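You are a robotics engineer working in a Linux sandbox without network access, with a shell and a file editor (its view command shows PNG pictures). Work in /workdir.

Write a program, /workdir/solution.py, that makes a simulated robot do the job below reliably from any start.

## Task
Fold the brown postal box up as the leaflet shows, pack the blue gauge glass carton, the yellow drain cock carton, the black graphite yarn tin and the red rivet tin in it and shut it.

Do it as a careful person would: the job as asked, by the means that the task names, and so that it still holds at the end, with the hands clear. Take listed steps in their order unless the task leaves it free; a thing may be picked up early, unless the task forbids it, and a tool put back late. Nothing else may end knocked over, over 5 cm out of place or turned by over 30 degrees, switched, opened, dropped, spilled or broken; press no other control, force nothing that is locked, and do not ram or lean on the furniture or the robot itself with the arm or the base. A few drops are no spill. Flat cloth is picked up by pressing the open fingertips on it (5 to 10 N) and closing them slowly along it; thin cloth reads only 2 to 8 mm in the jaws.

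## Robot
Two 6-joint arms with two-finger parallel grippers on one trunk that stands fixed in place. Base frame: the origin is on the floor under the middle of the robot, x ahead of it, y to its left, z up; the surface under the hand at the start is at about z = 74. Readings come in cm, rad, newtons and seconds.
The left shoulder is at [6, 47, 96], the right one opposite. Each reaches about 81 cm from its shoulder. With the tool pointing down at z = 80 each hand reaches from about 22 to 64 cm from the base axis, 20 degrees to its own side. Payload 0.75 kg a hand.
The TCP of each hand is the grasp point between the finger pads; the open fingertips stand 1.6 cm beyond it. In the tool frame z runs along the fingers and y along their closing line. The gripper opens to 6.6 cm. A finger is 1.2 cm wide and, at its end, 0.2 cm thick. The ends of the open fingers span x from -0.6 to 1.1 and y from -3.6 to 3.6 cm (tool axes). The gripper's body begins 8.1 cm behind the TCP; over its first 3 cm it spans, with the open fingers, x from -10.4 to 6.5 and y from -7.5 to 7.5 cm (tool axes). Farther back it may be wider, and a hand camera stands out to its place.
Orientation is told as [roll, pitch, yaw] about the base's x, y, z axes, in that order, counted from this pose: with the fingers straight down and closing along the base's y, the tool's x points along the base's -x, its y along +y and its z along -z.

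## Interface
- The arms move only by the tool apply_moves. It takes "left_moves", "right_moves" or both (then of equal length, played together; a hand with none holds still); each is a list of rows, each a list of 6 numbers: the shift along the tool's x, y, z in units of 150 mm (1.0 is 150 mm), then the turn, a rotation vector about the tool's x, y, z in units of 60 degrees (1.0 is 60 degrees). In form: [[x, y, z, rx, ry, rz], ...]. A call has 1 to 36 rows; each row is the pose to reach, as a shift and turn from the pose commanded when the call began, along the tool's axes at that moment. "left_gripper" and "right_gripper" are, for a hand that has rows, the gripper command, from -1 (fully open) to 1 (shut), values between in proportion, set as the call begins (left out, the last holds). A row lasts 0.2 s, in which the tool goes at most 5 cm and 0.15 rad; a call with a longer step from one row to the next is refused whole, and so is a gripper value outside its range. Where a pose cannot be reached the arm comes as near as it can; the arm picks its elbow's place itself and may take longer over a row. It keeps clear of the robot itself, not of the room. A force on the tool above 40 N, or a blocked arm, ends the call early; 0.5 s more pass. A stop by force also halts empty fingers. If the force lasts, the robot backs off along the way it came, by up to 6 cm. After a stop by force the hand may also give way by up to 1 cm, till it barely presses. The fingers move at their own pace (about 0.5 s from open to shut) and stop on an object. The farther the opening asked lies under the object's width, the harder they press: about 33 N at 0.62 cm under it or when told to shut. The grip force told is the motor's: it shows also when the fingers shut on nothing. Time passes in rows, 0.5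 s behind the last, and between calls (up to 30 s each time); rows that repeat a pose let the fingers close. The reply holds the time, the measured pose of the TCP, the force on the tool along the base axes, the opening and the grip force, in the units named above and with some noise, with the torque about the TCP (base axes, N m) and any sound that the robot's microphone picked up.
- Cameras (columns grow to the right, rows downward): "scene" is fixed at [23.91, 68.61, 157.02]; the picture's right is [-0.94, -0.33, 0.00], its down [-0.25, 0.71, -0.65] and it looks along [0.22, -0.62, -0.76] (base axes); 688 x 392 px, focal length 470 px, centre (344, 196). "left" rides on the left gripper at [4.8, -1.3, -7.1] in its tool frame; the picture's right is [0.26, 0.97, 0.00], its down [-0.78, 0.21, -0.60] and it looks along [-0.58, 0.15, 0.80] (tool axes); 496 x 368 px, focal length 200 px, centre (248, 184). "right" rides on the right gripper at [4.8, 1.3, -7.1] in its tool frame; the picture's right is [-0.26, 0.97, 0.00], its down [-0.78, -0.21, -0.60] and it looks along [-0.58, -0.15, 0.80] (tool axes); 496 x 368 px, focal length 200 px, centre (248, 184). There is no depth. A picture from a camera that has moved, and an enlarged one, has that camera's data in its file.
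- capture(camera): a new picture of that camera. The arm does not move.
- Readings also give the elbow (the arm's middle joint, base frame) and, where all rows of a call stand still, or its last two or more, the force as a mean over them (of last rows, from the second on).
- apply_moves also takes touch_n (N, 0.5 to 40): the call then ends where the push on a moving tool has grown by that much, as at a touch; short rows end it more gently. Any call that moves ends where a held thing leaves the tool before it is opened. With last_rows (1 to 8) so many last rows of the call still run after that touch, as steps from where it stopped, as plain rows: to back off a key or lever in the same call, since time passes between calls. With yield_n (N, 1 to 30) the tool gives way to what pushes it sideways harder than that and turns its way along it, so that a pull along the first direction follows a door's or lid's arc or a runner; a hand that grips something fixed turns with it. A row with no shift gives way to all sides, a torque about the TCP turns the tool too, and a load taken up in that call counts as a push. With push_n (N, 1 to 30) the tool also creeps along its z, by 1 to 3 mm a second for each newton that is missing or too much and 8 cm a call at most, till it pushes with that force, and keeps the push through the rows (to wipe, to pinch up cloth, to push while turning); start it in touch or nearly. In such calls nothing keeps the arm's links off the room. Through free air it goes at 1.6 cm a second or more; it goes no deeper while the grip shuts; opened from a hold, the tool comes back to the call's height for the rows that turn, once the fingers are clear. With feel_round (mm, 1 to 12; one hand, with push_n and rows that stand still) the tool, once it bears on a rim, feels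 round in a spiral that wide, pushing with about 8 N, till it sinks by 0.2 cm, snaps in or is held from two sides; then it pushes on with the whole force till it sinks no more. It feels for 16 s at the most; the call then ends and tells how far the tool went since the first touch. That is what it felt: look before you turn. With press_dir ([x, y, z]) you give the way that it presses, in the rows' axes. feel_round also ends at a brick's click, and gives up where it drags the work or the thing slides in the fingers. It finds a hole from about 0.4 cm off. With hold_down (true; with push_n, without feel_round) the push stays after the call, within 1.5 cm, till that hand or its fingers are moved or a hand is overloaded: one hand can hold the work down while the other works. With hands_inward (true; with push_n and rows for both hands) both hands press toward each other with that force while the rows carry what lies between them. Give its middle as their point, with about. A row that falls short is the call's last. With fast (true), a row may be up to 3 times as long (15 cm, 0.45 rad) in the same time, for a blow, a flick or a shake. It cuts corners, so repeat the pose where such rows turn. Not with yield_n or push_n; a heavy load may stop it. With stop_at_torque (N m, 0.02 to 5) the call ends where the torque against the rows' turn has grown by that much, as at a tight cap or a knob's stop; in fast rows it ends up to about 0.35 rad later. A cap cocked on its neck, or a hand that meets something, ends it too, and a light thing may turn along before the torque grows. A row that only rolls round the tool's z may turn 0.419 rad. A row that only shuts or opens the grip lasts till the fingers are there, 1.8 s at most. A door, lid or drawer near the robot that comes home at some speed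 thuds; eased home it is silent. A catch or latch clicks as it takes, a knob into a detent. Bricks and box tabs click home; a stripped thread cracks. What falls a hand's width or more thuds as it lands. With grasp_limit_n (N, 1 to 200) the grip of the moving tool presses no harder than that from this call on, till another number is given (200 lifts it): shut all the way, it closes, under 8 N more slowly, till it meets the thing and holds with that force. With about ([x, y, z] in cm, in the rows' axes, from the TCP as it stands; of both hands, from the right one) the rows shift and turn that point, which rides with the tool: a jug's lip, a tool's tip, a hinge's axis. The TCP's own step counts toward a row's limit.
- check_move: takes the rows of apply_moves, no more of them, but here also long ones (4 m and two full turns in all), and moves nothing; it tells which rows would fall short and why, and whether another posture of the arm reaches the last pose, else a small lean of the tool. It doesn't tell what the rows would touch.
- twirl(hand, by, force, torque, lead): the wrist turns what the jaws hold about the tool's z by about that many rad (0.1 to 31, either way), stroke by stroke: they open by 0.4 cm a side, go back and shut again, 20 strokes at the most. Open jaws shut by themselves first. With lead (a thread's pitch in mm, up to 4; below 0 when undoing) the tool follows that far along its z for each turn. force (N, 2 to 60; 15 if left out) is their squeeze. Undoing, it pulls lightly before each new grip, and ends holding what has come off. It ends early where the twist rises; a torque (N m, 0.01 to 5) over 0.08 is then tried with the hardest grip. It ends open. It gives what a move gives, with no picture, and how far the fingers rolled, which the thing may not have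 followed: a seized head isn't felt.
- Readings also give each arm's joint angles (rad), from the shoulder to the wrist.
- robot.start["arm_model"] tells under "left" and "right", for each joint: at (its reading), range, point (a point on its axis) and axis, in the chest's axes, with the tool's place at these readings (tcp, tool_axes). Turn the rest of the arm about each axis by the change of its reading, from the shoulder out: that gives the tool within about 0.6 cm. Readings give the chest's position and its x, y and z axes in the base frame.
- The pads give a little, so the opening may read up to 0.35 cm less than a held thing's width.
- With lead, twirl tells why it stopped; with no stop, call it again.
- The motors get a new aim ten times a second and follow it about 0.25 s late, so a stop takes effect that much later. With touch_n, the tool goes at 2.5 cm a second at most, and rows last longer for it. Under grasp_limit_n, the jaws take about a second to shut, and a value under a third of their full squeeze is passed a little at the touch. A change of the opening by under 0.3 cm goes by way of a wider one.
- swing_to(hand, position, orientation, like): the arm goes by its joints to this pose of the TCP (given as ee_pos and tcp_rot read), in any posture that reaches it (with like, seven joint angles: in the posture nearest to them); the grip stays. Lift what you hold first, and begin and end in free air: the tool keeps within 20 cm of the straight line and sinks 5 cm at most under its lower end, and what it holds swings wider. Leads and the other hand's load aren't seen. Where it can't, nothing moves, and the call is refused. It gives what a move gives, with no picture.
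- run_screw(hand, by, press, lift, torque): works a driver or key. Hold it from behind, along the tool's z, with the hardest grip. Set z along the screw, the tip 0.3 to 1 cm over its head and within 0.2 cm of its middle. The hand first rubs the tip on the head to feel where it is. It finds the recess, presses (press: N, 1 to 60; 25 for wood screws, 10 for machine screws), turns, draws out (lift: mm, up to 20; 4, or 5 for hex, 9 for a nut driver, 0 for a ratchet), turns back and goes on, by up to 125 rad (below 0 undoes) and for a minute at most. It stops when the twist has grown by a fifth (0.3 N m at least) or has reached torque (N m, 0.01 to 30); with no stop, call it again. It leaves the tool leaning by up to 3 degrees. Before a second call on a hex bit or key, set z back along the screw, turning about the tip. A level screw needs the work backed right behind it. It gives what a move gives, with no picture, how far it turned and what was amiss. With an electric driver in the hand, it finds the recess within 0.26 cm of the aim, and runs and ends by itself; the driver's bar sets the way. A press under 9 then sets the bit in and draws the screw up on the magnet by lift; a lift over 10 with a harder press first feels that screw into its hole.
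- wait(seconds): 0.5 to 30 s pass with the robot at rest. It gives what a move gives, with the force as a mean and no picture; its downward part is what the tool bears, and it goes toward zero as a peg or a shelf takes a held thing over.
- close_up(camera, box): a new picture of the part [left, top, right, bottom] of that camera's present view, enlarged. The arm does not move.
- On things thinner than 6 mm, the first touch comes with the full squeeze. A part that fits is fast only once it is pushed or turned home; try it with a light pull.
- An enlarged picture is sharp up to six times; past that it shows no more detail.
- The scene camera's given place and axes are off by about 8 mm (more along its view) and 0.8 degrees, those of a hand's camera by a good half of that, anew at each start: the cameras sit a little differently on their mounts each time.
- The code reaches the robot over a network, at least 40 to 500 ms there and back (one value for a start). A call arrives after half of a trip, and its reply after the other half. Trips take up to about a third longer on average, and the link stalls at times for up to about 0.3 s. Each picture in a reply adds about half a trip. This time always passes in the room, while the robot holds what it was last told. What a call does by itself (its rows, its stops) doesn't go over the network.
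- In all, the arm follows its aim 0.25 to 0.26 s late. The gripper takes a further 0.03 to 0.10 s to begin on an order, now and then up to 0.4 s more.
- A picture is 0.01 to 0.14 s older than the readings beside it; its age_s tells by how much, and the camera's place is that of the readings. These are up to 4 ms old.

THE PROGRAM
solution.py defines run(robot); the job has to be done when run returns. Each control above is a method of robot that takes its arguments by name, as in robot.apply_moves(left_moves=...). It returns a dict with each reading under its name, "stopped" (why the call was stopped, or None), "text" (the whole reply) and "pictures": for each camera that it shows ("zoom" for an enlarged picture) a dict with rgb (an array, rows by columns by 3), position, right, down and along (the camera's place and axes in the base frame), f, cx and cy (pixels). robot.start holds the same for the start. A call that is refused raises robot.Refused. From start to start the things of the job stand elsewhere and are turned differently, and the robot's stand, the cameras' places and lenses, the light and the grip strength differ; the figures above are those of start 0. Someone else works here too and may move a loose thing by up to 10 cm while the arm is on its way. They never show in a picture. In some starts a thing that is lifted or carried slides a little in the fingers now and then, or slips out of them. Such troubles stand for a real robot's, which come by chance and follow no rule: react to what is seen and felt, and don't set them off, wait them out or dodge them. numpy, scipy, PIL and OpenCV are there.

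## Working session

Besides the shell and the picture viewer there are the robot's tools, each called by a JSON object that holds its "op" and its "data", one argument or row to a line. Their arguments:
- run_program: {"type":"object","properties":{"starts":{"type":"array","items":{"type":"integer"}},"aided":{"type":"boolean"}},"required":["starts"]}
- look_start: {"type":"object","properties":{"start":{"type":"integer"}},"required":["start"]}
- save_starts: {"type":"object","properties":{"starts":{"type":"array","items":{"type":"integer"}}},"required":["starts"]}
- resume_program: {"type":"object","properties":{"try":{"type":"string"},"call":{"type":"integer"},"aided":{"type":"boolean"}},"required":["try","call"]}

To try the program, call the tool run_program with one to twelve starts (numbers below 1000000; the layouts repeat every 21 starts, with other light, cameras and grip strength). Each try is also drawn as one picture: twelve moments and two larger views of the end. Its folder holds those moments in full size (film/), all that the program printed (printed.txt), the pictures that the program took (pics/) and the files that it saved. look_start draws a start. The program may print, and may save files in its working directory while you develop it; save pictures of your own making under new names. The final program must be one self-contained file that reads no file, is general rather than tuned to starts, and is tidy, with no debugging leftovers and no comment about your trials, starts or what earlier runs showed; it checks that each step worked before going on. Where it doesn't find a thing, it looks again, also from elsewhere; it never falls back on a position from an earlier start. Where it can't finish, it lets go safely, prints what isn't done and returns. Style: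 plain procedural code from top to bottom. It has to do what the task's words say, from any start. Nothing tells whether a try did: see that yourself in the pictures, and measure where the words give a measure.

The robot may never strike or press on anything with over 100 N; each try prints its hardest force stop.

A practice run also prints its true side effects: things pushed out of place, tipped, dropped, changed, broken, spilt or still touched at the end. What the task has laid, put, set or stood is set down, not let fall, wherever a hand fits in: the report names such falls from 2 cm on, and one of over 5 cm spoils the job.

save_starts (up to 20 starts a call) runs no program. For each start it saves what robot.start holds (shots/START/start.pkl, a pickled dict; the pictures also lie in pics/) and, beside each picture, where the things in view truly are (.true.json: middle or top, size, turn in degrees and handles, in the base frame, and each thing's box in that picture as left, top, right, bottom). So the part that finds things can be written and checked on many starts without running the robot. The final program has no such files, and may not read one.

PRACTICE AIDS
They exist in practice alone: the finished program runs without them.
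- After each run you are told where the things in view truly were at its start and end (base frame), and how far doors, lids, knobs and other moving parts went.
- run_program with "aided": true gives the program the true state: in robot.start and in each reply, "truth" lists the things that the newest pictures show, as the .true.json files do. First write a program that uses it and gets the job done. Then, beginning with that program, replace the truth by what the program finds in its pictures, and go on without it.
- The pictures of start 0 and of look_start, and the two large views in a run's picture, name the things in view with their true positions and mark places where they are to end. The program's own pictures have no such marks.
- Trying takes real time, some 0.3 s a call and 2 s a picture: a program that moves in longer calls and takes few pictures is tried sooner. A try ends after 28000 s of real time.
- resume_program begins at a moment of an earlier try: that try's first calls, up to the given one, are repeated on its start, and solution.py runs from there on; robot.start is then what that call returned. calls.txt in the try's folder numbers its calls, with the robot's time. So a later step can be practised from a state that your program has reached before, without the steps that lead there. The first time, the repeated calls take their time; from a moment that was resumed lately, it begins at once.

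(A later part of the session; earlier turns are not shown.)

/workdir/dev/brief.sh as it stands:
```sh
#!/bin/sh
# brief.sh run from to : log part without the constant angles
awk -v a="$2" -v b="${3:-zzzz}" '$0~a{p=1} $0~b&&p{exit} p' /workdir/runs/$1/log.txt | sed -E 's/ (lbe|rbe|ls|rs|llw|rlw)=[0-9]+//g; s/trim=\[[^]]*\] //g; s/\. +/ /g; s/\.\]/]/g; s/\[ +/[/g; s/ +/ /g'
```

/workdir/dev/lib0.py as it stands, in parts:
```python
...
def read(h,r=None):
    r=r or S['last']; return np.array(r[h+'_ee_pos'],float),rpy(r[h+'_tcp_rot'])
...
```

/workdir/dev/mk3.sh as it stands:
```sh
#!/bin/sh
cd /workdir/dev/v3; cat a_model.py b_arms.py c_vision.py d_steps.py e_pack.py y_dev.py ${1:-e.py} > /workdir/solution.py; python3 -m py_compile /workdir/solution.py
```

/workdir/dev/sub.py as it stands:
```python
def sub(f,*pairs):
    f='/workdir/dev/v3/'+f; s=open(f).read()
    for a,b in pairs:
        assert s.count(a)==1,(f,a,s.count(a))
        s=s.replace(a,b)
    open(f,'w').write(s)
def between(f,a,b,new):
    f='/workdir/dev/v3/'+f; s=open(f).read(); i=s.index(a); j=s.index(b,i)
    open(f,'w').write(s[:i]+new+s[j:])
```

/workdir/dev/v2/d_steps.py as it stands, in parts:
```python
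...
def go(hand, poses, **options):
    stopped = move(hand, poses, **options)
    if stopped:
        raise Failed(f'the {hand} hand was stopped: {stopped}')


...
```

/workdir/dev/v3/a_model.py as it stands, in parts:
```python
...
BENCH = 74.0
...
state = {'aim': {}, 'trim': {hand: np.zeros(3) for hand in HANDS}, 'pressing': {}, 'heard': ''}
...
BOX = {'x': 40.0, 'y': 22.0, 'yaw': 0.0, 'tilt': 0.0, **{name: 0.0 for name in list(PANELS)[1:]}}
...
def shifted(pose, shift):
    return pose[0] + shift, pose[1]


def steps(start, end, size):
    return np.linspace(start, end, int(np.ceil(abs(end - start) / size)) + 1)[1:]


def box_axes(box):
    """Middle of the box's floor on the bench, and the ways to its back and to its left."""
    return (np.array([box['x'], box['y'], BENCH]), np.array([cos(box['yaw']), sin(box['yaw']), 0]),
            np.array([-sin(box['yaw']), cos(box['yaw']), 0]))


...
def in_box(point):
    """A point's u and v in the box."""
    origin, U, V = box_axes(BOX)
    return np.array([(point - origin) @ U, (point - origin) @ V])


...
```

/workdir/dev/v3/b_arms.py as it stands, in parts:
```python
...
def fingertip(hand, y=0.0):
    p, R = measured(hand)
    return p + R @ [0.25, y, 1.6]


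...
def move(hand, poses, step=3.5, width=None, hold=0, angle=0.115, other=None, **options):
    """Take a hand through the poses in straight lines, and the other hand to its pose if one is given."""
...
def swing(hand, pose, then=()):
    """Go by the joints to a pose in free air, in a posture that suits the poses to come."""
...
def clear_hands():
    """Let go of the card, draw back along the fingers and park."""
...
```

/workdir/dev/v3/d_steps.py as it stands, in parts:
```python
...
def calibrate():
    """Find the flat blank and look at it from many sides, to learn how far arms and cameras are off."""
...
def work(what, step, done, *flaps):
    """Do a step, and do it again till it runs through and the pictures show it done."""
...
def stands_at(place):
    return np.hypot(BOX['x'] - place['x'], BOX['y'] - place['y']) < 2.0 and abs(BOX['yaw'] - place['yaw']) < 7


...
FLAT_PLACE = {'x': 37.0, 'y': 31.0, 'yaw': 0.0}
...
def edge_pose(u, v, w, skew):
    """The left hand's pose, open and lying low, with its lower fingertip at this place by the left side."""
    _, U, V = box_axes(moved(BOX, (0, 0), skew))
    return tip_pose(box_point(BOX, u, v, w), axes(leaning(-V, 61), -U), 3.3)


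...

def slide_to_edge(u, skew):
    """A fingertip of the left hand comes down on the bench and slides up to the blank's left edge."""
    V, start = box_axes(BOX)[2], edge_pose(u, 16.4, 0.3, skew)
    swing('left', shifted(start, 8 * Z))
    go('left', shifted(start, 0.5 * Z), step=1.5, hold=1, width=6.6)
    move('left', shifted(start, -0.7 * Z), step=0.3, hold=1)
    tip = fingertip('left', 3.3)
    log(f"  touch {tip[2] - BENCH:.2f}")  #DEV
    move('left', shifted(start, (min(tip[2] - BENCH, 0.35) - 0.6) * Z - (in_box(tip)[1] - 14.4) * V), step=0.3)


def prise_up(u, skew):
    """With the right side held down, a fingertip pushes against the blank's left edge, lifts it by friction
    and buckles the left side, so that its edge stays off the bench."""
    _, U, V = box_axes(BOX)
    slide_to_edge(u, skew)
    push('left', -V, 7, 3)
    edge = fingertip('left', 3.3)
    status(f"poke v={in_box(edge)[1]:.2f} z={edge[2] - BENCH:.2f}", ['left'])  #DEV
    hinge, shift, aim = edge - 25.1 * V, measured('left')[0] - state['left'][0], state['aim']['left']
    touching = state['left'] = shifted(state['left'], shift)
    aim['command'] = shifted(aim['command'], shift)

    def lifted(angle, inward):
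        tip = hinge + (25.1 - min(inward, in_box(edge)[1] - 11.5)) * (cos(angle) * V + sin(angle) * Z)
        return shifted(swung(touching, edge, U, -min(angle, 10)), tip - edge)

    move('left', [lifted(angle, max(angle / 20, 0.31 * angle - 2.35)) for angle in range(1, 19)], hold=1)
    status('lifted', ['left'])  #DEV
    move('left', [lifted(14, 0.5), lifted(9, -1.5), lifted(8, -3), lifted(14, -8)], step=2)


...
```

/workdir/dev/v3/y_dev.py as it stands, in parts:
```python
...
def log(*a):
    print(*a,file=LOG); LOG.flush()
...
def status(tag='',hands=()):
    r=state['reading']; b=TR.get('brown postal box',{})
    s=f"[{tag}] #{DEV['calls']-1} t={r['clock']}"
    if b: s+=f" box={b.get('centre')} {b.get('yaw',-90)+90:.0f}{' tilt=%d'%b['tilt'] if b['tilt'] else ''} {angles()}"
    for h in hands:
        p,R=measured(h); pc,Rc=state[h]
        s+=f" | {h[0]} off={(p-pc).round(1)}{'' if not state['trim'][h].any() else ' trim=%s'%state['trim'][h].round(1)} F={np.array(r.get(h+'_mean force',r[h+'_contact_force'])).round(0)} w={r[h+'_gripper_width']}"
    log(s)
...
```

```bash
cd /workdir; for s in 1 4 5 7 3; do echo == $s; sh dev/brief.sh 094_start$s "^--- lift" "^--- fold the left side" | grep -v "seen#\|hold\]\|short right" | cut -c1-175 | head -13; done
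```

```text
== 1
--- lift the left side t=56.4
 prising -3 -25
 touch 0.11
 !! STOP left #60 stopped in row 6 (left hand): the force on the tool passed its limit at 46 N (the readings are from 
[poke v=15.63 z=0.20] #61 t=81.8 box=[39.0, 25.8, 74.2] 27 | l off=[0.4 -0.7 -0.1] F=[1 3 -3] w=6.31
[lifted] #62 t=86.3 box=[39.0, 25.8, 74.2] 27 | l off=[-0.1 -0 -0.1] F=[5 2 -10] w=6.31
 touch 0.11
 !! STOP left #71 stopped in row 7 (left hand): the force on the tool passed its limit at 44 N (the readings are from 
[poke v=15.81 z=0.31] #72 t=104.6 box=[39.0, 25.8, 74.2] 27 | l off=[0.3 -0.5 0.1] F=[-1 4 -0] w=6.59
[lifted] #73 t=109.0 box=[39.0, 25.8, 74.2] 27 | l off=[-0 -0.1 0 ] F=[5 2 -10] w=6.59
 touch 0.14
 !! STOP left #82 stopped in row 6 (left hand): the force on the tool passed its limit at 45 N (the readings are from 
[poke v=15.86 z=0.31] #83 t=127.3 box=[39.0, 25.8, 74.2] 27 | l off=[0.3 -0.5 0.1] F=[-2 6 1] w=6.61
== 4
--- lift the left side t=56.8
 prising 0 25
 touch 0.27
 !! short left [1 1.59 0.41] 3deg goal [43.99 30.43 77.63] #60
[poke v=15.92 z=0.40] #61 t=80.0 box=[35.9, 19.1, 74.1] -35 | l off=[0.9 1.3 0.4] F=[9 8 2] w=6.54
 !! short left [1.36 2.13 -0.33] 6deg goal [42.72 28.7 84.78] #62
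[lifted] #62 t=84.5 box=[35.7, 18.9, 76.4] -35 tilt=13 bw=4 | l off=[1.4 2.1 -0.3] F=[16 16 -4] w=6.58
 !! short left [-1.18 -1.36 -0.94] 1deg goal [49.31 37.9 86.03] #63
 touch 0.28
 !! short left [0.99 1.56 0.41] 2deg goal [43.96 30.49 77.64] #71
[poke v=15.86 z=0.40] #72 t=101.0 box=[35.9, 19.2, 74.1] -35 | l off=[0.8 1.2 0.4] F=[9 7 2] w=6.57
 !! short left [1.38 2.25 -0.35] 6deg goal [42.66 28.74 84.78] #73
[lifted] #73 t=105.4 box=[35.7, 19.0, 76.4] -35 tilt=13 bw=4 | l off=[1.4 2.3 -0.3] F=[17 17 -3] w=6.61
== 5
--- lift the left side t=64.4
 prising 0 0
 touch 0.06
 !! short left [0.32 1.49 0.38] 3deg goal [35.47 33.95 77.42] #60
[poke v=15.73 z=0.14] #61 t=91.4 box=[37.4, 19.7, 74.1] 9 | l off=[0.3 1.4 0.4] F=[-8 10 16] w=6.4
[lifted] #62 t=96.0 box=[37.5, 19.8, 74.1] 9 | l off=[-0.4 -0.8 -0.5] F=[6 2 -10] w=6.6
 !! short left [-0.93 -1.04 -0.61] 1deg goal [34.57 42.96 85.78] #63
 touch 0.07
 !! STOP left #71 stopped in row 7 (left hand): the force on the tool passed its limit at 40 N (the readings are from 
[poke v=16.14 z=0.28] #72 t=115.5 box=[37.5, 19.8, 74.1] 9 | l off=[0.4 -0.3 0.1] F=[-1 6 -1] w=6.54
[lifted] #73 t=120.1 box=[37.5, 19.8, 74.2] 9 | l off=[0 -0.3 -0 ] F=[7 3 -10] w=6.27
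 touch 0.07
 !! short left [0.4 1.53 0.4 ] 3deg goal [35.54 34.03 77.43] #82
== 7
--- lift the left side t=62.3
 prising -2 0
 touch 0.13
 !! STOP left #60 stopped in row 5 (left hand): the force on the tool passed its limit at 41 N (the readings are from 
[poke v=15.96 z=0.30] #61 t=88.2 box=[40.2, 24.8, 74.1] 18 | l off=[0.4 -0.3 -0 ] F=[-2 5 -1] w=6.55
[lifted] #62 t=92.7 box=[40.2, 24.8, 74.1] 18 | l off=[0.1 -0.4 -0.1] F=[4 1 -10] w=6.6
 touch 0.19
[poke v=15.12 z=0.25] #72 t=112.4 box=[40.2, 24.8, 74.1] 18 | l off=[0.3 1.1 0.4] F=[-8 9 13] w=6.49
[lifted] #73 t=116.9 box=[40.1, 24.4, 74.1] 19 | l off=[-0.2 -0.9 -0.5] F=[5 2 -10] w=6.59
 touch 0.17
 !! STOP left #82 stopped in row 7 (left hand): the force on the tool passed its limit at 40 N (the readings are from 
[poke v=15.57 z=0.33] #83 t=136.3 box=[40.1, 24.4, 74.1] 19 | l off=[0.4 -0.3 0 ] F=[-1 6 -2] w=6.57
[lifted] #84 t=140.9 box=[40.1, 24.4, 74.1] 19 | l off=[0 -0.3 0 ] F=[4 2 -10] w=6.61
== 3
--- lift the left side t=78.8
 prising 0 0
 touch 0.12
 !! short left [0.37 1.54 0.34] 3deg goal [38.25 36.4 77.48] #60
[poke v=15.72 z=0.17] #61 t=109.1 box=[36.3, 22.5, 74.1] -9 | l off=[0.5 1.2 0.3] F=[0 9 8] w=6.53
 !! short left [-0.59 -1.26 -0.58] 1deg goal [38.17 34.02 84.56] #62
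[lifted] #62 t=114.0 box=[36.4, 22.5, 74.1] -9 | l off=[-0.6 -1.3 -0.6] F=[8 2 -9] w=6.59
 !! short left [-0.89 -1.27 -0.79] 1deg goal [39.9 45.21 85.81] #63
 touch 0.09
 !! short left [0.44 1.63 0.38] 3deg goal [38.43 36.36 77.45] #71
 !! short left [-0.94 -1.47 -0.48] 2deg goal [38.35 35.83 80.46] #73
[pinched] #73 t=139.5 box=[36.0, 22.5, 76.5] -8 tilt=13 bw=3 | l off=[-0.9 -1.5 -0.5] F=[-1 -12 -13] w=0.18
[carried] #77 t=150.2 box=[37.5, 30.7, 75.6] 0 tilt=6 bw=-2 | l off=[-0.1 0.1 0 ] F=[-8 3 2] w=0.19
```

```bash
cd /workdir; cat > /tmp/p.py <<'E'
exec(open('/workdir/dev/sub.py').read())
between('d_steps.py',"def slide_to_edge","def prise_up",'''def slide_to_edge(u, skew):
    """A fingertip of the left hand feels for the bench and glides just over it up to the blank's left edge.
    Pressed on the bench it would stick."""
    V, start = box_axes(BOX)[2], edge_pose(u, 17.0, 0.3, skew)
    swing('left', shifted(start, 8 * Z))
    go('left', shifted(start, 0.5 * Z), step=1.5, hold=1, width=6.6)
    for _ in range(3):
        move('left', shifted(start, -0.9 * Z), step=0.1, touch_n=3)
        height = fingertip('left', 3.3)[2]
        log(f"  touch {height - BENCH:.2f}")  #DEV
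        if height < BENCH + 0.5:
            break
    s = ''  #DEV
    for v in steps(in_box(fingertip('left', 3.3))[1], 14.4, 0.4):
        tip, aim = fingertip('left', 3.3), state['left'][0] + state['left'][1] @ [0.25, 3.3, 1.6]
        sticking = in_box(tip)[1] > max(15.4, in_box(aim)[1] + 0.5)
        rise = 0.15 if sticking else np.clip(height + 0.02 - tip[2], -0.25, 0.1)
        s += f' {in_box(tip)[1]:.2f}/{tip[2] - height:.2f}{"!" * int(sticking)}'  #DEV
        move('left', shifted(state['left'], rise * Z + (v - in_box(aim)[1]) * V), step=0.25)
    log('  glide' + s)  #DEV


''')
E
python3 /tmp/p.py; cat > dev/v3/e.py <<'E'

def fresh(robot):
    calibrate()
    try: work('lift the left side', lift_left_side, lambda: BOX['left side'] > 35 and stands_at(FLAT_PLACE), 'left side')
    except Failed as e: print(e)
    clear_hands()
E
sh dev/mk3.sh
```

```text
(no output)
```

{"op": "run_program", "data": {
  "starts": [4,1,5,10],
  "aided": true
}}

```text
start 4: the program ran to its end; ended at 459 s after 320 calls; force stops 0; side effects: none; picture: runs/095_start4/film.png
truly, at the start (base frame, cm): brown postal box middle [35.3, 18.3, 74.1], turned -125.0 degrees; blue gauge glass carton middle [42.8, -12.4, 76.0], turned -88.0 degrees; brown postal box inside top [35.5, 18.2, 74.3], turned -125.0 degrees; yellow drain cock carton middle [31.1, -12.4, 76.0], turned -88.0 degrees; black graphite yarn tin middle [43.1, -21.6, 75.9], turned -88.0 degrees; red rivet tin middle [31.4, -21.6, 75.9], turned -88.0 degrees; brown postal box right side middle [28.2, 8.0, 74.1], turned to 0.0 degrees (shut 90.0, open 0.0); brown postal box back wall middle [43.6, 12.6, 74.1], turned to -0.0 degrees (shut 90.0, open 0.0); brown postal box front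 wall middle [27.0, 24.0, 74.1], turned to -0.0 degrees (shut 90.0, open 0.0); brown postal box right back ear middle [36.4, 2.3, 74.1], turned to 0.0 degrees (shut 90.0, open 0.0); brown postal box right front ear middle [19.8, 13.8, 74.1], turned to -0.0 degrees (shut 90.0, open 0.0); brown postal box wall top middle [24.8, 25.6, 74.1], turned to -0.0 degrees (shut 90.0, open 0.0); order board middle [36.7, -16.4, 74.5], turned -88.0 degrees; brown postal box inner wall middle [22.6, 27.1, 74.1], turned to -0.0 degrees (shut 90.0, open 0.0); brown postal box left side middle [42.5, 28.6, 74.1], turned to 0.0 degrees (shut 90.0, open 0.0); brown postal box lid middle [51.5, 7.1, 74.1], turned to 0.0 degrees (shut 90.0, open 0.0)
truly, at the end (base frame, cm): brown postal box middle [35.6, 18.2, 74.2], turned -125.0 degrees; blue gauge glass carton middle [42.8, -12.4, 76.0], turned -88.0 degrees; brown postal box inside top [35.8, 18.1, 74.3], turned -125.0 degrees; yellow drain cock carton middle [31.1, -12.4, 76.0], turned -88.0 degrees; black graphite yarn tin middle [43.1, -21.6, 75.9], turned -88.0 degrees; red rivet tin middle [31.4, -21.6, 75.9], turned -88.0 degrees; order board middle [36.7, -16.4, 74.5], turned -88.0 degrees; brown postal box inner wall middle [22.9, 27.0, 74.2], turned to -0.0 degrees (shut 90.0, open 0.0); brown postal box wall top middle [25.1, 25.5, 74.2], turned to -0.1 degrees (shut 90.0, open 0.0); brown postal box front wall middle [27.3, 23.9, 74.2], turned to 0.1 degrees (shut 90.0, open 0.0); brown postal box left front ear middle [34.4, 34.3, 74.2], turned to -0.0 degrees (shut 90.0, open 0.0); brown postal box right front ear middle [20.0, 13.7, 74.2], turned to 0.5 degrees (shut 90.0, open 0.0); brown postal box right lid wing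 middle [45.4, -2.7, 74.2], turned to 1.3 degrees (shut 90.0, open 0.0); brown postal box left side middle [42.8, 28.5, 74.2], turned to 0.6 degrees (shut 90.0, open 0.0); brown postal box right back ear middle [36.7, 2.2, 74.2], turned to 1.1 degrees (shut 90.0, open 0.0); brown postal box right side middle [28.4, 7.9, 74.2], turned to -0.0 degrees (shut 90.0, open 0.0)
truly, parts that move: brown postal box right side turns from 90 (shut) to 0 (open) degrees: 0 at the start, -0.1 to 14.9 on the way, -0 at the end; brown postal box back wall turns from 90 (shut) to 0 (open) degrees: -0 at the start, -0 to 4.1 on the way, -0 at the end; brown postal box front wall turns from 90 (shut) to 0 (open) degrees: -0 at the start, -0 to 1.2 on the way, 0.1 at the end; brown postal box right back ear turns from 90 (shut) to 0 (open) degrees: 0 at the start, 0 to 1.1 on the way, 1.1 at the end; brown postal box right front ear turns from 90 (shut) to 0 (open) degrees: -0 at the start, -0 to 0.5 on the way, 0.5 at the end; brown postal box wall top turns from 90 (shut) to 0 (open) degrees: -0 at the start, -0.1 to -0 on the way, -0.1 at the end; brown postal box inner wall turns from 90 (shut) to 0 (open) degrees: -0 at the start, -0 to -0 on the way, -0 at the end; brown postal box left side turns from 90 (shut) to 0 (open) degrees: 0 at the start, 0 to 10.7 on the way, 0.6 at the end
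Trying again to lift the left side: the left side has not come up
Trying again to lift the left side: the left side has not come up
Trying again to lift the left side: the left side has not come up
Trying again to lift the left side: the left side has not come up
could not lift the left side

start 1: the program ran to its end; ended at 140 s after 97 calls; force stops 0; side effects: none; picture: runs/095_start1/film.png
truly, at the start (base frame, cm): brown postal box middle [38.4, 24.9, 74.1], turned -64.0 degrees; blue gauge glass carton middle [39.8, -4.6, 76.0], turned -73.0 degrees; brown postal box inside top [38.6, 25.0, 74.3], turned -64.0 degrees; yellow drain cock carton middle [28.5, -7.7, 76.0], turned -73.0 degrees; black graphite yarn tin middle [42.5, -13.4, 75.9], turned -73.0 degrees; red rivet tin middle [31.2, -16.5, 75.9], turned -73.0 degrees; order board middle [35.0, -10.1, 74.5], turned -73.0 degrees; brown postal box front wall middle [29.4, 20.4, 74.1], turned to -0.0 degrees (shut 90.0, open 0.0); brown postal box wall top middle [26.9, 19.2, 74.1], turned to -0.0 degrees (shut 90.0, open 0.0); brown postal box inner wall middle [24.5, 18.0, 74.1], turned to -0.0 degrees (shut 90.0, open 0.0); brown postal box right front ear middle [34.8, 9.1, 74.1], turned to -0.0 degrees (shut 90.0, open 0.0); brown postal box right side middle [44.0, 13.6, 74.1], turned to 0.0 degrees (shut 90.0, open 0.0); brown postal box left front ear middle [23.7, 31.6, 74.1], turned to -0.0 degrees (shut 90.0, open 0.0); brown postal box left side middle [32.8, 36.2, 74.1], turned to 0.0 degrees (shut 90.0, open 0.0); brown postal box back wall middle [47.4, 29.4, 74.1], turned to -0.0 degrees (shut 90.0, open 0.0); brown postal box right back ear middle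 [53.0, 18.1, 74.1], turned to 0.0 degrees (shut 90.0, open 0.0)
truly, at the end (base frame, cm): brown postal box middle [37.4, 31.3, 74.2], turned -91.0 degrees; blue gauge glass carton middle [39.8, -4.6, 76.0], turned -73.0 degrees; brown postal box inside top [37.5, 31.3, 74.3], turned -91.0 degrees; yellow drain cock carton middle [28.5, -7.7, 76.0], turned -73.0 degrees; black graphite yarn tin middle [42.5, -13.4, 75.9], turned -73.0 degrees; red rivet tin middle [31.2, -16.5, 75.9], turned -73.0 degrees; order board middle [35.0, -10.1, 74.5], turned -73.0 degrees; brown postal box inner wall middle [21.9, 31.5, 74.2], turned to -0.0 degrees (shut 90.0, open 0.0); brown postal box wall top middle [24.5, 31.4, 74.2], turned to -0.0 degrees (shut 90.0, open 0.0); brown postal box front wall middle [27.3, 31.4, 74.2], turned to 0.4 degrees (shut 90.0, open 0.0); brown postal box left front ear middle [27.3, 43.2, 75.9], turned to 0.0 degrees (shut 90.0, open 0.0); brown postal box right front ear middle [26.9, 18.9, 74.3], turned to 1.0 degrees (shut 90.0, open 0.0); brown postal box left side middle [37.5, 43.0, 75.9], turned to 47.2 degrees (shut 90.0, open 0.0); brown postal box right side middle [37.2, 18.7, 74.2], turned to 1.4 degrees (shut 90.0, open 0.0); red club t-shirt middle [49.9, -58.9, 74.2], its own corners (two of the hem, then the upper outer ends) [[26.3, -80.2, 74.2], [21.9, -44.0, 74.3], [59.2, -30.1, 74.3], [65.8, -84.6, 74.3]], the middle of its top edge [72.1, -56.2, 74.2], 100% lying open; brown postal box back wall middle [47.4, 31.1, 74.2], turned to -0.0 degrees (shut 90.0, open 0.0)
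truly, parts that move: brown postal box front wall turns from 90 (shut) to 0 (open) degrees: -0 at the start, -0 to 1 on the way, 0.4 at the end; brown postal box wall top turns from 90 (shut) to 0 (open) degrees: -0 at the start, -0 to -0 on the way, -0 at the end; brown postal box inner wall turns from 90 (shut) to 0 (open) degrees: -0 at the start, -0 to -0 on the way, -0 at the end; brown postal box right front ear turns from 90 (shut) to 0 (open) degrees: -0 at the start, -0 to 1.1 on the way, 1 at the end; brown postal box right side turns from 90 (shut) to 0 (open) degrees: 0 at the start, -0.1 to 12.8 on the way, 1.4 at the end; brown postal box left front ear turns from 90 (shut) to 0 (open) degrees: -0 at the start, -0 to -0 on the way, 0 at the end; brown postal box left side turns from 90 (shut) to 0 (open) degrees: 0 at the start, 0 to 95.5 on the way, 47.2 at the end; brown postal box back wall turns from 90 (shut) to 0 (open) degrees: -0 at the start, -0.8 to 3.2 on the way, -0 at the end

start 5: the program ran to its end; ended at 156 s after 97 calls; force stops 0; side effects: none; picture: runs/095_start5/film.png
truly, at the start (base frame, cm): brown postal box middle [37.1, 19.1, 74.1], turned -81.0 degrees; blue gauge glass carton middle [42.9, -5.6, 76.0], turned -94.0 degrees; brown postal box inside top [37.2, 19.2, 74.3], turned -81.0 degrees; yellow drain cock carton middle [31.2, -4.4, 76.0], turned -94.0 degrees; black graphite yarn tin middle [42.2, -14.8, 75.9], turned -94.0 degrees; red rivet tin middle [30.6, -13.5, 75.9], turned -94.0 degrees; brown postal box front wall middle [27.1, 17.6, 74.1], turned to -0.0 degrees (shut 90.0, open 0.0); brown postal box wall top middle [24.4, 17.2, 74.1], turned to -0.0 degrees (shut 90.0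, open 0.0); order board middle [36.4, -9.0, 74.5], turned -94.0 degrees; brown postal box right front ear middle [28.8, 5.2, 74.1], turned to -0.0 degrees (shut 90.0, open 0.0); brown postal box right side middle [39.0, 6.7, 74.1], turned to 0.0 degrees (shut 90.0, open 0.0); brown postal box inner wall middle [21.7, 16.8, 74.1], turned to -0.0 degrees (shut 90.0, open 0.0); brown postal box back wall middle [47.0, 20.7, 74.1], turned to -0.0 degrees (shut 90.0, open 0.0); brown postal box left front ear middle [25.1, 30.0, 74.1], turned to -0.0 degrees (shut 90.0, open 0.0); brown postal box left side middle [35.2, 31.6, 74.1], turned to 0.0 degrees (shut 90.0, open 0.0); brown postal box right back ear middle [48.9, 8.2, 74.1], turned to 0.0 degrees (shut 90.0, open 0.0)
truly, at the end (base frame, cm): brown postal box middle [37.1, 31.7, 74.2], turned -89.0 degrees; blue gauge glass carton middle [42.9, -5.6, 76.0], turned -94.0 degrees; brown postal box inside top [37.3, 31.7, 74.3], turned -89.0 degrees; yellow drain cock carton middle [31.2, -4.4, 76.0], turned -94.0 degrees; black graphite yarn tin middle [42.2, -14.8, 75.9], turned -94.0 degrees; red rivet tin middle [30.6, -13.5, 75.9], turned -94.0 degrees; order board middle [36.4, -9.0, 74.5], turned -94.0 degrees; brown postal box inner wall middle [21.6, 31.5, 74.3], turned to 0.2 degrees (shut 90.0, open 0.0); brown postal box wall top middle [24.3, 31.5, 74.2], turned to 0.4 degrees (shut 90.0, open 0.0); brown postal box front wall middle [27.0, 31.6, 74.2], turned to 0.7 degrees (shut 90.0, open 0.0); brown postal box left front ear middle [26.7, 43.4, 75.9], turned to -0.0 degrees (shut 90.0, open 0.0); brown postal box right front ear middle [27.0, 19.0, 74.3], turned to 1.3 degrees (shut 90.0, open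 0.0); brown postal box left side middle [36.9, 43.5, 75.9], turned to 46.7 degrees (shut 90.0, open 0.0); brown postal box right side middle [37.3, 19.1, 74.2], turned to 1.3 degrees (shut 90.0, open 0.0); red club t-shirt middle [49.9, -58.9, 74.2], its own corners (two of the hem, then the upper outer ends) [[26.3, -80.2, 74.2], [21.9, -44.0, 74.3], [59.2, -30.1, 74.3], [65.8, -84.6, 74.3]], the middle of its top edge [72.1, -56.2, 74.2], 100% lying open; brown postal box back wall middle [47.2, 31.9, 74.2], turned to -0.2 degrees (shut 90.0, open 0.0)
truly, parts that move: brown postal box front wall turns from 90 (shut) to 0 (open) degrees: -0 at the start, -0 to 1.6 on the way, 0.7 at the end; brown postal box wall top turns from 90 (shut) to 0 (open) degrees: -0 at the start, -0 to 0.4 on the way, 0.4 at the end; brown postal box right front ear turns from 90 (shut) to 0 (open) degrees: -0 at the start, -0 to 1.3 on the way, 1.3 at the end; brown postal box right side turns from 90 (shut) to 0 (open) degrees: 0 at the start, -0.1 to 12.1 on the way, 1.3 at the end; brown postal box inner wall turns from 90 (shut) to 0 (open) degrees: -0 at the start, -0 to 0.2 on the way, 0.2 at the end; brown postal box back wall turns from 90 (shut) to 0 (open) degrees: -0 at the start, -1.8 to 3 on the way, -0.2 at the end; brown postal box left front ear turns from 90 (shut) to 0 (open) degrees: -0 at the start, -0 to -0 on the way, -0 at the end; brown postal box left side turns from 90 (shut) to 0 (open) degrees: 0 at the start, 0 to 94.2 on the way, 46.7 at the end

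start 10: the program ran to its end; ended at 186 s after 115 calls; force stops 0; side effects: none; picture: runs/095_start10/film.png
truly, at the start (base frame, cm): brown postal box middle [42.6, 28.2, 74.1], turned -63.0 degrees; blue gauge glass carton middle [43.2, -1.3, 76.0], turned -82.0 degrees; brown postal box inside top [42.8, 28.2, 74.3], turned -63.0 degrees; yellow drain cock carton middle [31.6, -2.5, 76.0], turned -82.0 degrees; black graphite yarn tin middle [44.5, -10.4, 75.9], turned -82.0 degrees; red rivet tin middle [32.9, -11.6, 75.9], turned -82.0 degrees; order board middle [37.6, -5.9, 74.5], turned -82.0 degrees; brown postal box front wall middle [33.6, 23.6, 74.1], turned to -0.0 degrees (shut 90.0, open 0.0); brown postal box wall top middle [31.2, 22.3, 74.1], turned to -0.0 degrees (shut 90.0, open 0.0); brown postal box inner wall middle [28.8, 21.1, 74.1], turned to -0.0 degrees (shut 90.0, open 0.0); brown postal box right front ear middle [39.2, 12.3, 74.1], turned to -0.0 degrees (shut 90.0, open 0.0); brown postal box right side middle [48.3, 17.0, 74.1], turned to 0.0 degrees (shut 90.0, open 0.0); brown postal box left front ear middle [27.8, 34.7, 74.1], turned to -0.0 degrees (shut 90.0, open 0.0); brown postal box left side middle [36.9, 39.4, 74.1], turned to 0.0 degrees (shut 90.0, open 0.0); brown postal box back wall middle [51.6, 32.7, 74.1], turned to -0.0 degrees (shut 90.0, open 0.0); brown postal box right back ear middle [57.2, 21.5, 74.1], turned to 0.0 degrees (shut 90.0, open 0.0)
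truly, at the end (base frame, cm): brown postal box middle [37.4, 31.2, 74.2], turned -91.0 degrees; blue gauge glass carton middle [43.2, -1.3, 76.0], turned -82.0 degrees; brown postal box inside top [37.6, 31.2, 74.3], turned -91.0 degrees; yellow drain cock carton middle [31.6, -2.5, 76.0], turned -82.0 degrees; black graphite yarn tin middle [44.5, -10.4, 75.9], turned -82.0 degrees; red rivet tin middle [32.9, -11.6, 75.9], turned -82.0 degrees; brown postal box inner wall middle [21.9, 31.3, 74.2], turned to -0.0 degrees (shut 90.0, open 0.0); brown postal box wall top middle [24.6, 31.3, 74.2], turned to -0.1 degrees (shut 90.0, open 0.0); brown postal box front wall middle [27.4, 31.3, 74.2], turned to 0.4 degrees (shut 90.0, open 0.0); order board middle [37.6, -5.9, 74.5], turned -82.0 degrees; brown postal box left front ear middle [27.3, 43.1, 75.9], turned to -0.2 degrees (shut 90.0, open 0.0); brown postal box right front ear middle [27.1, 18.7, 74.3], turned to 1.2 degrees (shut 90.0, open 0.0); brown postal box left side middle [37.6, 43.0, 75.9], turned to 47.1 degrees (shut 90.0, open 0.0); brown postal box right side middle [37.3, 18.6, 74.2], turned to 1.4 degrees (shut 90.0, open 0.0); red club t-shirt middle [54.9, -53.9, 74.2], its own corners (two of the hem, then the upper outer ends) [[31.4, -75.1, 74.2], [26.9, -38.9, 74.3], [64.2, -25.1, 74.3], [70.8, -79.6, 74.3]], the middle of its top edge [77.1, -51.1, 74.2], 100% lying open; brown postal box back wall middle [47.5, 31.1, 74.2], turned to -0.2 degrees (shut 90.0, open 0.0)
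truly, parts that move: brown postal box front wall turns from 90 (shut) to 0 (open) degrees: -0 at the start, -0 to 1.8 on the way, 0.4 at the end; brown postal box wall top turns from 90 (shut) to 0 (open) degrees: -0 at the start, -0.1 to -0 on the way, -0.1 at the end; brown postal box inner wall turns from 90 (shut) to 0 (open) degrees: -0 at the start, -0 to -0 on the way, -0 at the end; brown postal box right front ear turns from 90 (shut) to 0 (open) degrees: -0 at the start, -0 to 1.3 on the way, 1.2 at the end; brown postal box right side turns from 90 (shut) to 0 (open) degrees: 0 at the start, -0.1 to 13.2 on the way, 1.4 at the end; brown postal box left front ear turns from 90 (shut) to 0 (open) degrees: -0 at the start, -0.2 to -0 on the way, -0.2 at the end; brown postal box left side turns from 90 (shut) to 0 (open) degrees: 0 at the start, 0 to 95.1 on the way, 47.1 at the end; brown postal box back wall turns from 90 (shut) to 0 (open) degrees: -0 at the start, -1.3 to 3.4 on the way, -0.2 at the end
```

```bash
cd /workdir; for d in $(ls -d runs/* | tail -4); do echo == $d; sh dev/brief.sh $(basename $d) "^--- lift" | grep -v "seen#\|hold\]\|short right" | cut -c1-175 | head -16; done
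```

```text
== runs/095_start1
--- lift the left side t=56.4
 prising -3 -25
 touch 0.23
 glide 17.10/0.00 16.95/0.03 16.37/0.06 15.96/0.05 15.77/0.03 15.42/0.02 15.19/0.04
[poke v=15.19 z=0.23] #67 t=87.3 box=[38.8, 25.5, 74.2] 27 | l off=[-0.1 0.8 0.1] F=[-8 10 6] w=6.57
[lifted] #68 t=91.7 box=[39.0, 25.5, 74.2] 26 | l off=[0.1 -0.3 -0 ] F=[3 1 -8] w=6.61
 touch 0.24
 glide 17.06/0.00 16.68/0.06 16.28/0.05 16.11/0.02 15.82/0.02 15.59/0.03 15.03/0.01
[pinched] #85 t=118.8 box=[38.9, 25.7, 76.6] 25 tilt=14 bw=3 | l off=[0.3 -0.5 0.1] F=[1 -11 0] w=0.16
[carried] #89 t=128.0 box=[37.8, 30.8, 75.1] 0 tilt=4 | l off=[0.2 0.2 0.2] F=[-8 2 3] w=0.17
end 139.5 real=135
== runs/095_start10
--- lift the left side t=64.6
 prising -5 -15
 touch 0.42
 glide 17.08/0.00 16.70/0.06 16.31/0.07 16.01/0.03 15.69/0.04 15.32/0.05 14.99/0.03
[poke v=14.75 z=0.44] #67 t=98.1 box=[42.6, 28.2, 74.2] 27 | l off=[0 0.4 0.2] F=[-9 9 12] w=6.55
[lifted] #68 t=102.7 box=[44.4, 25.5, 76.4] 25 tilt=13 fw=2 bw=3 | l off=[0.4 0.8 -0.3] F=[-2 16 -8] w=6.61
 touch 0.45
 glide 17.13/0.00 16.76/0.02 16.26/0.02 16.10/0.01 15.85/0.02 15.23/0.00 14.97/0.01
[poke v=14.77 z=0.47] #84 t=128.5 box=[44.3, 25.7, 74.2] 25 | l off=[0.1 0.4 -0 ] F=[-9 9 5] w=6.56
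[lifted] #85 t=133.1 box=[45.3, 24.6, 75.2] 24 tilt=6 | l off=[0.4 0.1 -0.1] F=[-2 4 -8] w=6.59
 touch 0.42
 glide 17.23/0.00 16.96/0.05 16.54/0.08 16.16/0.09 15.80/0.06 15.37/0.04 15.11/0.02 14.92/0.02
[pinched] #103 t=163.2 box=[44.8, 25.2, 76.5] 23 tilt=13 fw=2 bw=3 | l off=[0.2 -0.6 0 ] F=[3 -9 -10] w=0.21
[carried] #107 t=173.2 box=[37.7, 30.5, 75.1] 0 tilt=4 | l off=[0.3 0 0.2] F=[-7 2 2] w=0.22
end 186.0 real=185
== runs/095_start4
--- lift the left side t=56.9
 prising 0 25
 touch 0.38
 glide 16.99/0.00 16.89/0.05 16.55/0.15 16.13/0.07 15.83/0.04 15.53/0.01 15.19/0.04
[poke v=15.17 z=0.46] #67 t=85.3 box=[35.9, 19.0, 74.2] -35 | l off=[0.6 0.4 0.3] F=[11 4 -9] w=6.6
 !! short left [1.68 2.6 0.39] 6deg goal [42.36 27.89 84.85] #68
[lifted] #68 t=89.8 box=[35.6, 18.8, 76.8] -35 tilt=15 bw=4 | l off=[1.7 2.6 0.4] F=[16 16 -2] w=6.6
 touch 0.40
 glide 17.03/0.00 16.88/0.03 16.62/0.22 16.17/0.02 15.87/0.01 15.46/0.09 15.32/0.03
[poke v=15.17 z=0.41] #84 t=111.4 box=[35.9, 19.1, 74.1] -35 | l off=[0.5 0.5 0.3] F=[11 4 -8] w=6.61
 !! short left [1.7 2.58 0.42] 6deg goal [42.33 28 84.8 ] #85
[lifted] #85 t=115.8 box=[35.7, 18.8, 76.8] -35 tilt=15 bw=4 | l off=[1.7 2.6 0.4] F=[15 16 -3] w=6.61
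 touch 0.38
 glide 16.92/0.00 16.84/0.08 16.55/0.09 16.21/0.09 15.84/0.06 15.59/0.03 15.24/0.04
[poke v=15.15 z=0.45] #101 t=137.6 box=[35.9, 19.1, 74.2] -35 | l off=[0.6 0.4 0.3] F=[11 4 -9] w=6.56
 !! short left [1.69 2.62 0.38] 7deg goal [42.39 28.01 84.83] #102
== runs/095_start5
--- lift the left side t=64.4
 prising 0 0
 touch 0.23
 glide 16.94/0.00 16.74/0.04 16.44/0.05 16.07/0.05 15.71/0.07 15.58/0.04 15.30/0.03
[poke v=14.87 z=0.26] #67 t=98.2 box=[37.5, 19.8, 74.2] 9 | l off=[0.6 0.6 0.2] F=[-2 7 3] w=6.55
[lifted] #68 t=102.8 box=[38.0, 19.7, 74.1] 7 | l off=[-0.1 -0.7 -0.1] F=[5 1 -9] w=6.63
 touch 0.20
 glide 17.08/0.00 16.81/0.08 16.42/0.09 16.06/0.07 15.65/0.07 15.25/0.08 15.10/0.07
[pinched] #85 t=132.3 box=[37.7, 19.7, 76.6] 8 tilt=13 bw=3 | l off=[-0.1 -1.2 0 ] F=[9 -11 -15] w=0.21
[carried] #89 t=142.4 box=[37.3, 30.6, 75.3] 1 tilt=5 fw=2 bw=-2 | l off=[0.2 -0 0.3] F=[-9 3 3] w=0.21
end 155.5 real=147
```

```bash
cd /workdir; cat > /tmp/p.py <<'E'
exec(open('/workdir/dev/sub.py').read())
sub('d_steps.py',("(25.1 - min(inward, in_box(edge)[1] - 11.5))","(25.1 - inward)"),
("""    status('lifted', ['left'])  #DEV
""","""    for inward in (4.0, 4.8, 5.6, 6.4):
        if np.linalg.norm(fingertip('left', 3.3) - hinge) > 24.0:
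            move('left', lifted(18, inward), step=0.3, hold=1)
            status('more', ['left'])  #DEV
    status(f"lifted {np.linalg.norm(fingertip('left', 3.3) - hinge):.1f}", ['left'])  #DEV
"""))
E
python3 /tmp/p.py; sh dev/mk3.sh
```

```text
(no output)
```

{"op": "run_program", "data": {
  "starts": [4,25,31],
  "aided": true
}}

```text
start 4: the program ran to its end; ended at 158 s after 110 calls; force stops 0; side effects: none; picture: runs/096_start4/film.png
truly, at the start (base frame, cm): brown postal box middle [35.3, 18.3, 74.1], turned -125.0 degrees; blue gauge glass carton middle [42.8, -12.4, 76.0], turned -88.0 degrees; brown postal box inside top [35.5, 18.2, 74.3], turned -125.0 degrees; yellow drain cock carton middle [31.1, -12.4, 76.0], turned -88.0 degrees; black graphite yarn tin middle [43.1, -21.6, 75.9], turned -88.0 degrees; red rivet tin middle [31.4, -21.6, 75.9], turned -88.0 degrees; brown postal box right side middle [28.2, 8.0, 74.1], turned to 0.0 degrees (shut 90.0, open 0.0); brown postal box back wall middle [43.6, 12.6, 74.1], turned to -0.0 degrees (shut 90.0, open 0.0); brown postal box front wall middle [27.0, 24.0, 74.1], turned to -0.0 degrees (shut 90.0, open 0.0); brown postal box right back ear middle [36.4, 2.3, 74.1], turned to 0.0 degrees (shut 90.0, open 0.0); brown postal box right front ear middle [19.8, 13.8, 74.1], turned to -0.0 degrees (shut 90.0, open 0.0); brown postal box wall top middle [24.8, 25.6, 74.1], turned to -0.0 degrees (shut 90.0, open 0.0); order board middle [36.7, -16.4, 74.5], turned -88.0 degrees; brown postal box inner wall middle [22.6, 27.1, 74.1], turned to -0.0 degrees (shut 90.0, open 0.0); brown postal box left side middle [42.5, 28.6, 74.1], turned to 0.0 degrees (shut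 90.0, open 0.0); brown postal box lid middle [51.5, 7.1, 74.1], turned to 0.0 degrees (shut 90.0, open 0.0)
truly, at the end (base frame, cm): brown postal box middle [37.1, 31.2, 74.1], turned -90.0 degrees; blue gauge glass carton middle [42.8, -12.4, 76.0], turned -88.0 degrees; brown postal box inside top [37.2, 31.2, 74.3], turned -90.0 degrees; yellow drain cock carton middle [31.1, -12.4, 76.0], turned -88.0 degrees; black graphite yarn tin middle [43.1, -21.6, 75.9], turned -88.0 degrees; red rivet tin middle [31.4, -21.6, 75.9], turned -88.0 degrees; order board middle [36.7, -16.4, 74.5], turned -88.0 degrees; brown postal box inner wall middle [21.6, 31.3, 74.2], turned to -0.0 degrees (shut 90.0, open 0.0); brown postal box wall top middle [24.3, 31.3, 74.2], turned to 0.2 degrees (shut 90.0, open 0.0); brown postal box front wall middle [27.0, 31.3, 74.2], turned to 0.5 degrees (shut 90.0, open 0.0); brown postal box left front ear middle [26.9, 43.0, 76.0], turned to -0.2 degrees (shut 90.0, open 0.0); brown postal box right front ear middle [26.8, 18.7, 74.3], turned to 1.0 degrees (shut 90.0, open 0.0); brown postal box left side middle [37.1, 43.0, 76.0], turned to 49.0 degrees (shut 90.0, open 0.0); brown postal box right side middle [37.0, 18.7, 74.2], turned to 1.1 degrees (shut 90.0, open 0.0); brown postal box back wall middle [47.2, 31.2, 74.2], turned to 0.0 degrees (shut 90.0, open 0.0); brown postal box left back ear middle [47.1, 42.9, 76.0], turned to -0.1 degrees (shut 90.0, open 0.0)
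truly, parts that move: brown postal box right side turns from 90 (shut) to 0 (open) degrees: 0 at the start, -0.1 to 14.5 on the way, 1.1 at the end; brown postal box back wall turns from 90 (shut) to 0 (open) degrees: -0 at the start, -1.1 to 4 on the way, 0 at the end; brown postal box front wall turns from 90 (shut) to 0 (open) degrees: -0 at the start, -0 to 1 on the way, 0.5 at the end; brown postal box right back ear turns from 90 (shut) to 0 (open) degrees: 0 at the start, 0 to 1.2 on the way, 1 at the end; brown postal box right front ear turns from 90 (shut) to 0 (open) degrees: -0 at the start, -0 to 1.2 on the way, 1 at the end; brown postal box wall top turns from 90 (shut) to 0 (open) degrees: -0 at the start, -0 to 0.2 on the way, 0.2 at the end; brown postal box inner wall turns from 90 (shut) to 0 (open) degrees: -0 at the start, -0 to -0 on the way, -0 at the end; brown postal box left side turns from 90 (shut) to 0 (open) degrees: 0 at the start, 0 to 98.5 on the way, 49 at the end
Trying again to lift the left side: the left hand was stopped: out of reach

start 25: the program ran to its end; ended at 158 s after 110 calls; force stops 0; side effects: none; picture: runs/096_start25/film.png
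truly, at the start (base frame, cm): brown postal box middle [35.3, 18.3, 74.1], turned -125.0 degrees; blue gauge glass carton middle [42.8, -12.4, 76.0], turned -88.0 degrees; brown postal box inside top [35.5, 18.2, 74.3], turned -125.0 degrees; yellow drain cock carton middle [31.1, -12.4, 76.0], turned -88.0 degrees; black graphite yarn tin middle [43.1, -21.6, 75.9], turned -88.0 degrees; red rivet tin middle [31.4, -21.6, 75.9], turned -88.0 degrees; brown postal box right side middle [28.2, 8.0, 74.1], turned to 0.0 degrees (shut 90.0, open 0.0); brown postal box front wall middle [27.0, 24.0, 74.1], turned to -0.0 degrees (shut 90.0, open 0.0); brown postal box back wall middle [43.6, 12.6, 74.1], turned to -0.0 degrees (shut 90.0, open 0.0); brown postal box right front ear middle [19.8, 13.8, 74.1], turned to -0.0 degrees (shut 90.0, open 0.0); brown postal box wall top middle [24.8, 25.6, 74.1], turned to -0.0 degrees (shut 90.0, open 0.0); order board middle [36.7, -16.4, 74.5], turned -88.0 degrees; brown postal box right back ear middle [36.4, 2.3, 74.1], turned to 0.0 degrees (shut 90.0, open 0.0); brown postal box inner wall middle [22.6, 27.1, 74.1], turned to -0.0 degrees (shut 90.0, open 0.0); brown postal box left side middle [42.5, 28.6, 74.1], turned to 0.0 degrees (shut 90.0, open 0.0); brown postal box left front ear middle [34.0, 34.4, 74.1], turned to -0.0 degrees (shut 90.0, open 0.0)
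truly, at the end (base frame, cm): brown postal box middle [36.9, 31.3, 74.1], turned -90.0 degrees; blue gauge glass carton middle [42.8, -12.4, 76.0], turned -88.0 degrees; brown postal box inside top [37.1, 31.3, 74.3], turned -90.0 degrees; yellow drain cock carton middle [31.1, -12.4, 76.0], turned -88.0 degrees; black graphite yarn tin middle [43.1, -21.6, 75.9], turned -88.0 degrees; red rivet tin middle [31.4, -21.6, 75.9], turned -88.0 degrees; order board middle [36.7, -16.4, 74.5], turned -88.0 degrees; brown postal box inner wall middle [21.4, 31.2, 74.2], turned to -0.0 degrees (shut 90.0, open 0.0); brown postal box wall top middle [24.1, 31.3, 74.2], turned to 0.1 degrees (shut 90.0, open 0.0); brown postal box front wall middle [26.8, 31.3, 74.2], turned to 0.6 degrees (shut 90.0, open 0.0); brown postal box left front ear middle [26.6, 43.0, 76.0], turned to -0.1 degrees (shut 90.0, open 0.0); brown postal box right front ear middle [26.7, 18.7, 74.2], turned to 1.0 degrees (shut 90.0, open 0.0); brown postal box left side middle [36.8, 43.1, 76.0], turned to 48.9 degrees (shut 90.0, open 0.0); brown postal box right side middle [37.0, 18.8, 74.2], turned to 1.1 degrees (shut 90.0, open 0.0); brown postal box back wall middle [47.0, 31.4, 74.1], turned to 0.0 degrees (shut 90.0, open 0.0); brown postal box left back ear middle [46.8, 43.1, 76.0], turned to -0.1 degrees (shut 90.0, open 0.0)
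truly, parts that move: brown postal box right side turns from 90 (shut) to 0 (open) degrees: 0 at the start, -0.1 to 14.6 on the way, 1.1 at the end; brown postal box front wall turns from 90 (shut) to 0 (open) degrees: -0 at the start, -0 to 1.1 on the way, 0.6 at the end; brown postal box back wall turns from 90 (shut) to 0 (open) degrees: -0 at the start, -0.9 to 4.1 on the way, 0 at the end; brown postal box right front ear turns from 90 (shut) to 0 (open) degrees: -0 at the start, -0 to 1.2 on the way, 1 at the end; brown postal box wall top turns from 90 (shut) to 0 (open) degrees: -0 at the start, -0 to 0.1 on the way, 0.1 at the end; brown postal box right back ear turns from 90 (shut) to 0 (open) degrees: 0 at the start, 0 to 1.2 on the way, 1 at the end; brown postal box inner wall turns from 90 (shut) to 0 (open) degrees: -0 at the start, -0 to -0 on the way, -0 at the end; brown postal box left side turns from 90 (shut) to 0 (open) degrees: 0 at the start, 0 to 98.3 on the way, 48.9 at the end
Trying again to lift the left side: the left hand was stopped: out of reach

start 31: the program ran to its end; ended at 170 s after 114 calls; force stops 0; side effects: none; picture: runs/096_start31/film.png
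truly, at the start (base frame, cm): brown postal box middle [42.6, 28.1, 74.1], turned -63.0 degrees; blue gauge glass carton middle [43.2, -1.3, 76.0], turned -82.0 degrees; brown postal box inside top [42.8, 28.2, 74.3], turned -63.0 degrees; yellow drain cock carton middle [31.6, -2.5, 76.0], turned -82.0 degrees; black graphite yarn tin middle [44.5, -10.4, 75.9], turned -82.0 degrees; red rivet tin middle [32.8, -11.6, 75.9], turned -82.0 degrees; brown postal box back wall middle [51.6, 32.7, 74.1], turned to -0.0 degrees (shut 90.0, open 0.0); brown postal box left back ear middle [45.9, 43.9, 74.1], turned to 0.0 degrees (shut 90.0, open 0.0); brown postal box left side middle [36.9, 39.3, 74.1], turned to 0.0 degrees (shut 90.0, open 0.0); brown postal box lid middle [60.1, 37.0, 74.1], turned to 0.0 degrees (shut 90.0, open 0.0); brown postal box front wall middle [33.7, 23.6, 74.1], turned to -0.0 degrees (shut 90.0, open 0.0); brown postal box left lid wing middle [55.2, 47.5, 74.1], turned to 0.0 degrees (shut 90.0, open 0.0); brown postal box left front ear middle [27.8, 34.7, 74.1], turned to -0.0 degrees (shut 90.0, open 0.0); brown postal box right back ear middle [57.3, 21.5, 74.1], turned to 0.0 degrees (shut 90.0, open 0.0); brown postal box right side middle [48.3, 16.9, 74.1], turned to 0.0 degrees (shut 90.0, open 0.0); brown postal box wall top middle [31.2, 22.3, 74.1], turned to -0.0 degrees (shut 90.0, open 0.0)
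truly, at the end (base frame, cm): brown postal box middle [37.0, 31.5, 74.2], turned -90.0 degrees; blue gauge glass carton middle [43.2, -1.3, 76.0], turned -82.0 degrees; brown postal box inside top [37.2, 31.5, 74.3], turned -90.0 degrees; yellow drain cock carton middle [31.6, -2.5, 76.0], turned -82.0 degrees; black graphite yarn tin middle [44.5, -10.4, 75.9], turned -82.0 degrees; red rivet tin middle [32.8, -11.6, 75.9], turned -82.0 degrees; brown postal box inner wall middle [21.5, 31.6, 74.2], turned to -0.0 degrees (shut 90.0, open 0.0); brown postal box wall top middle [24.2, 31.5, 74.2], turned to -0.1 degrees (shut 90.0, open 0.0); brown postal box front wall middle [26.9, 31.5, 74.2], turned to 0.4 degrees (shut 90.0, open 0.0); order board middle [37.6, -5.9, 74.5], turned -82.0 degrees; brown postal box left front ear middle [26.8, 43.3, 75.9], turned to -0.1 degrees (shut 90.0, open 0.0); brown postal box right front ear middle [26.7, 19.0, 74.3], turned to 0.9 degrees (shut 90.0, open 0.0); brown postal box left side middle [37.1, 43.3, 75.9], turned to 46.9 degrees (shut 90.0, open 0.0); brown postal box right side middle [36.9, 18.9, 74.2], turned to 1.4 degrees (shut 90.0, open 0.0); red club t-shirt middle [54.9, -53.9, 74.2], its own corners (two of the hem, then the upper outer ends) [[31.3, -75.2, 74.2], [26.9, -39.0, 74.3], [64.2, -25.1, 74.3], [70.8, -79.6, 74.3]], the middle of its top edge [77.1, -51.2, 74.2], 100% lying open; brown postal box back wall middle [47.1, 31.4, 74.2], turned to -0.0 degrees (shut 90.0, open 0.0)
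truly, parts that move: brown postal box back wall turns from 90 (shut) to 0 (open) degrees: -0 at the start, -1 to 3.5 on the way, -0 at the end; brown postal box left back ear turns from 90 (shut) to 0 (open) degrees: 0 at the start, -0.2 to 0 on the way, -0.1 at the end; brown postal box left side turns from 90 (shut) to 0 (open) degrees: 0 at the start, 0 to 95.2 on the way, 46.9 at the end; brown postal box lid turns from 90 (shut) to 0 (open) degrees: 0 at the start, 0 to 0 on the way, -0 at the end; brown postal box front wall turns from 90 (shut) to 0 (open) degrees: -0 at the start, -0 to 1.9 on the way, 0.4 at the end; brown postal box left lid wing turns from 90 (shut) to 0 (open) degrees: 0 at the start, 0 to 0 on the way, -0 at the end; brown postal box left front ear turns from 90 (shut) to 0 (open) degrees: -0 at the start, -0.1 to -0 on the way, -0.1 at the end; brown postal box right back ear turns from 90 (shut) to 0 (open) degrees: 0 at the start, 0 to 0.5 on the way, 0.5 at the end
```

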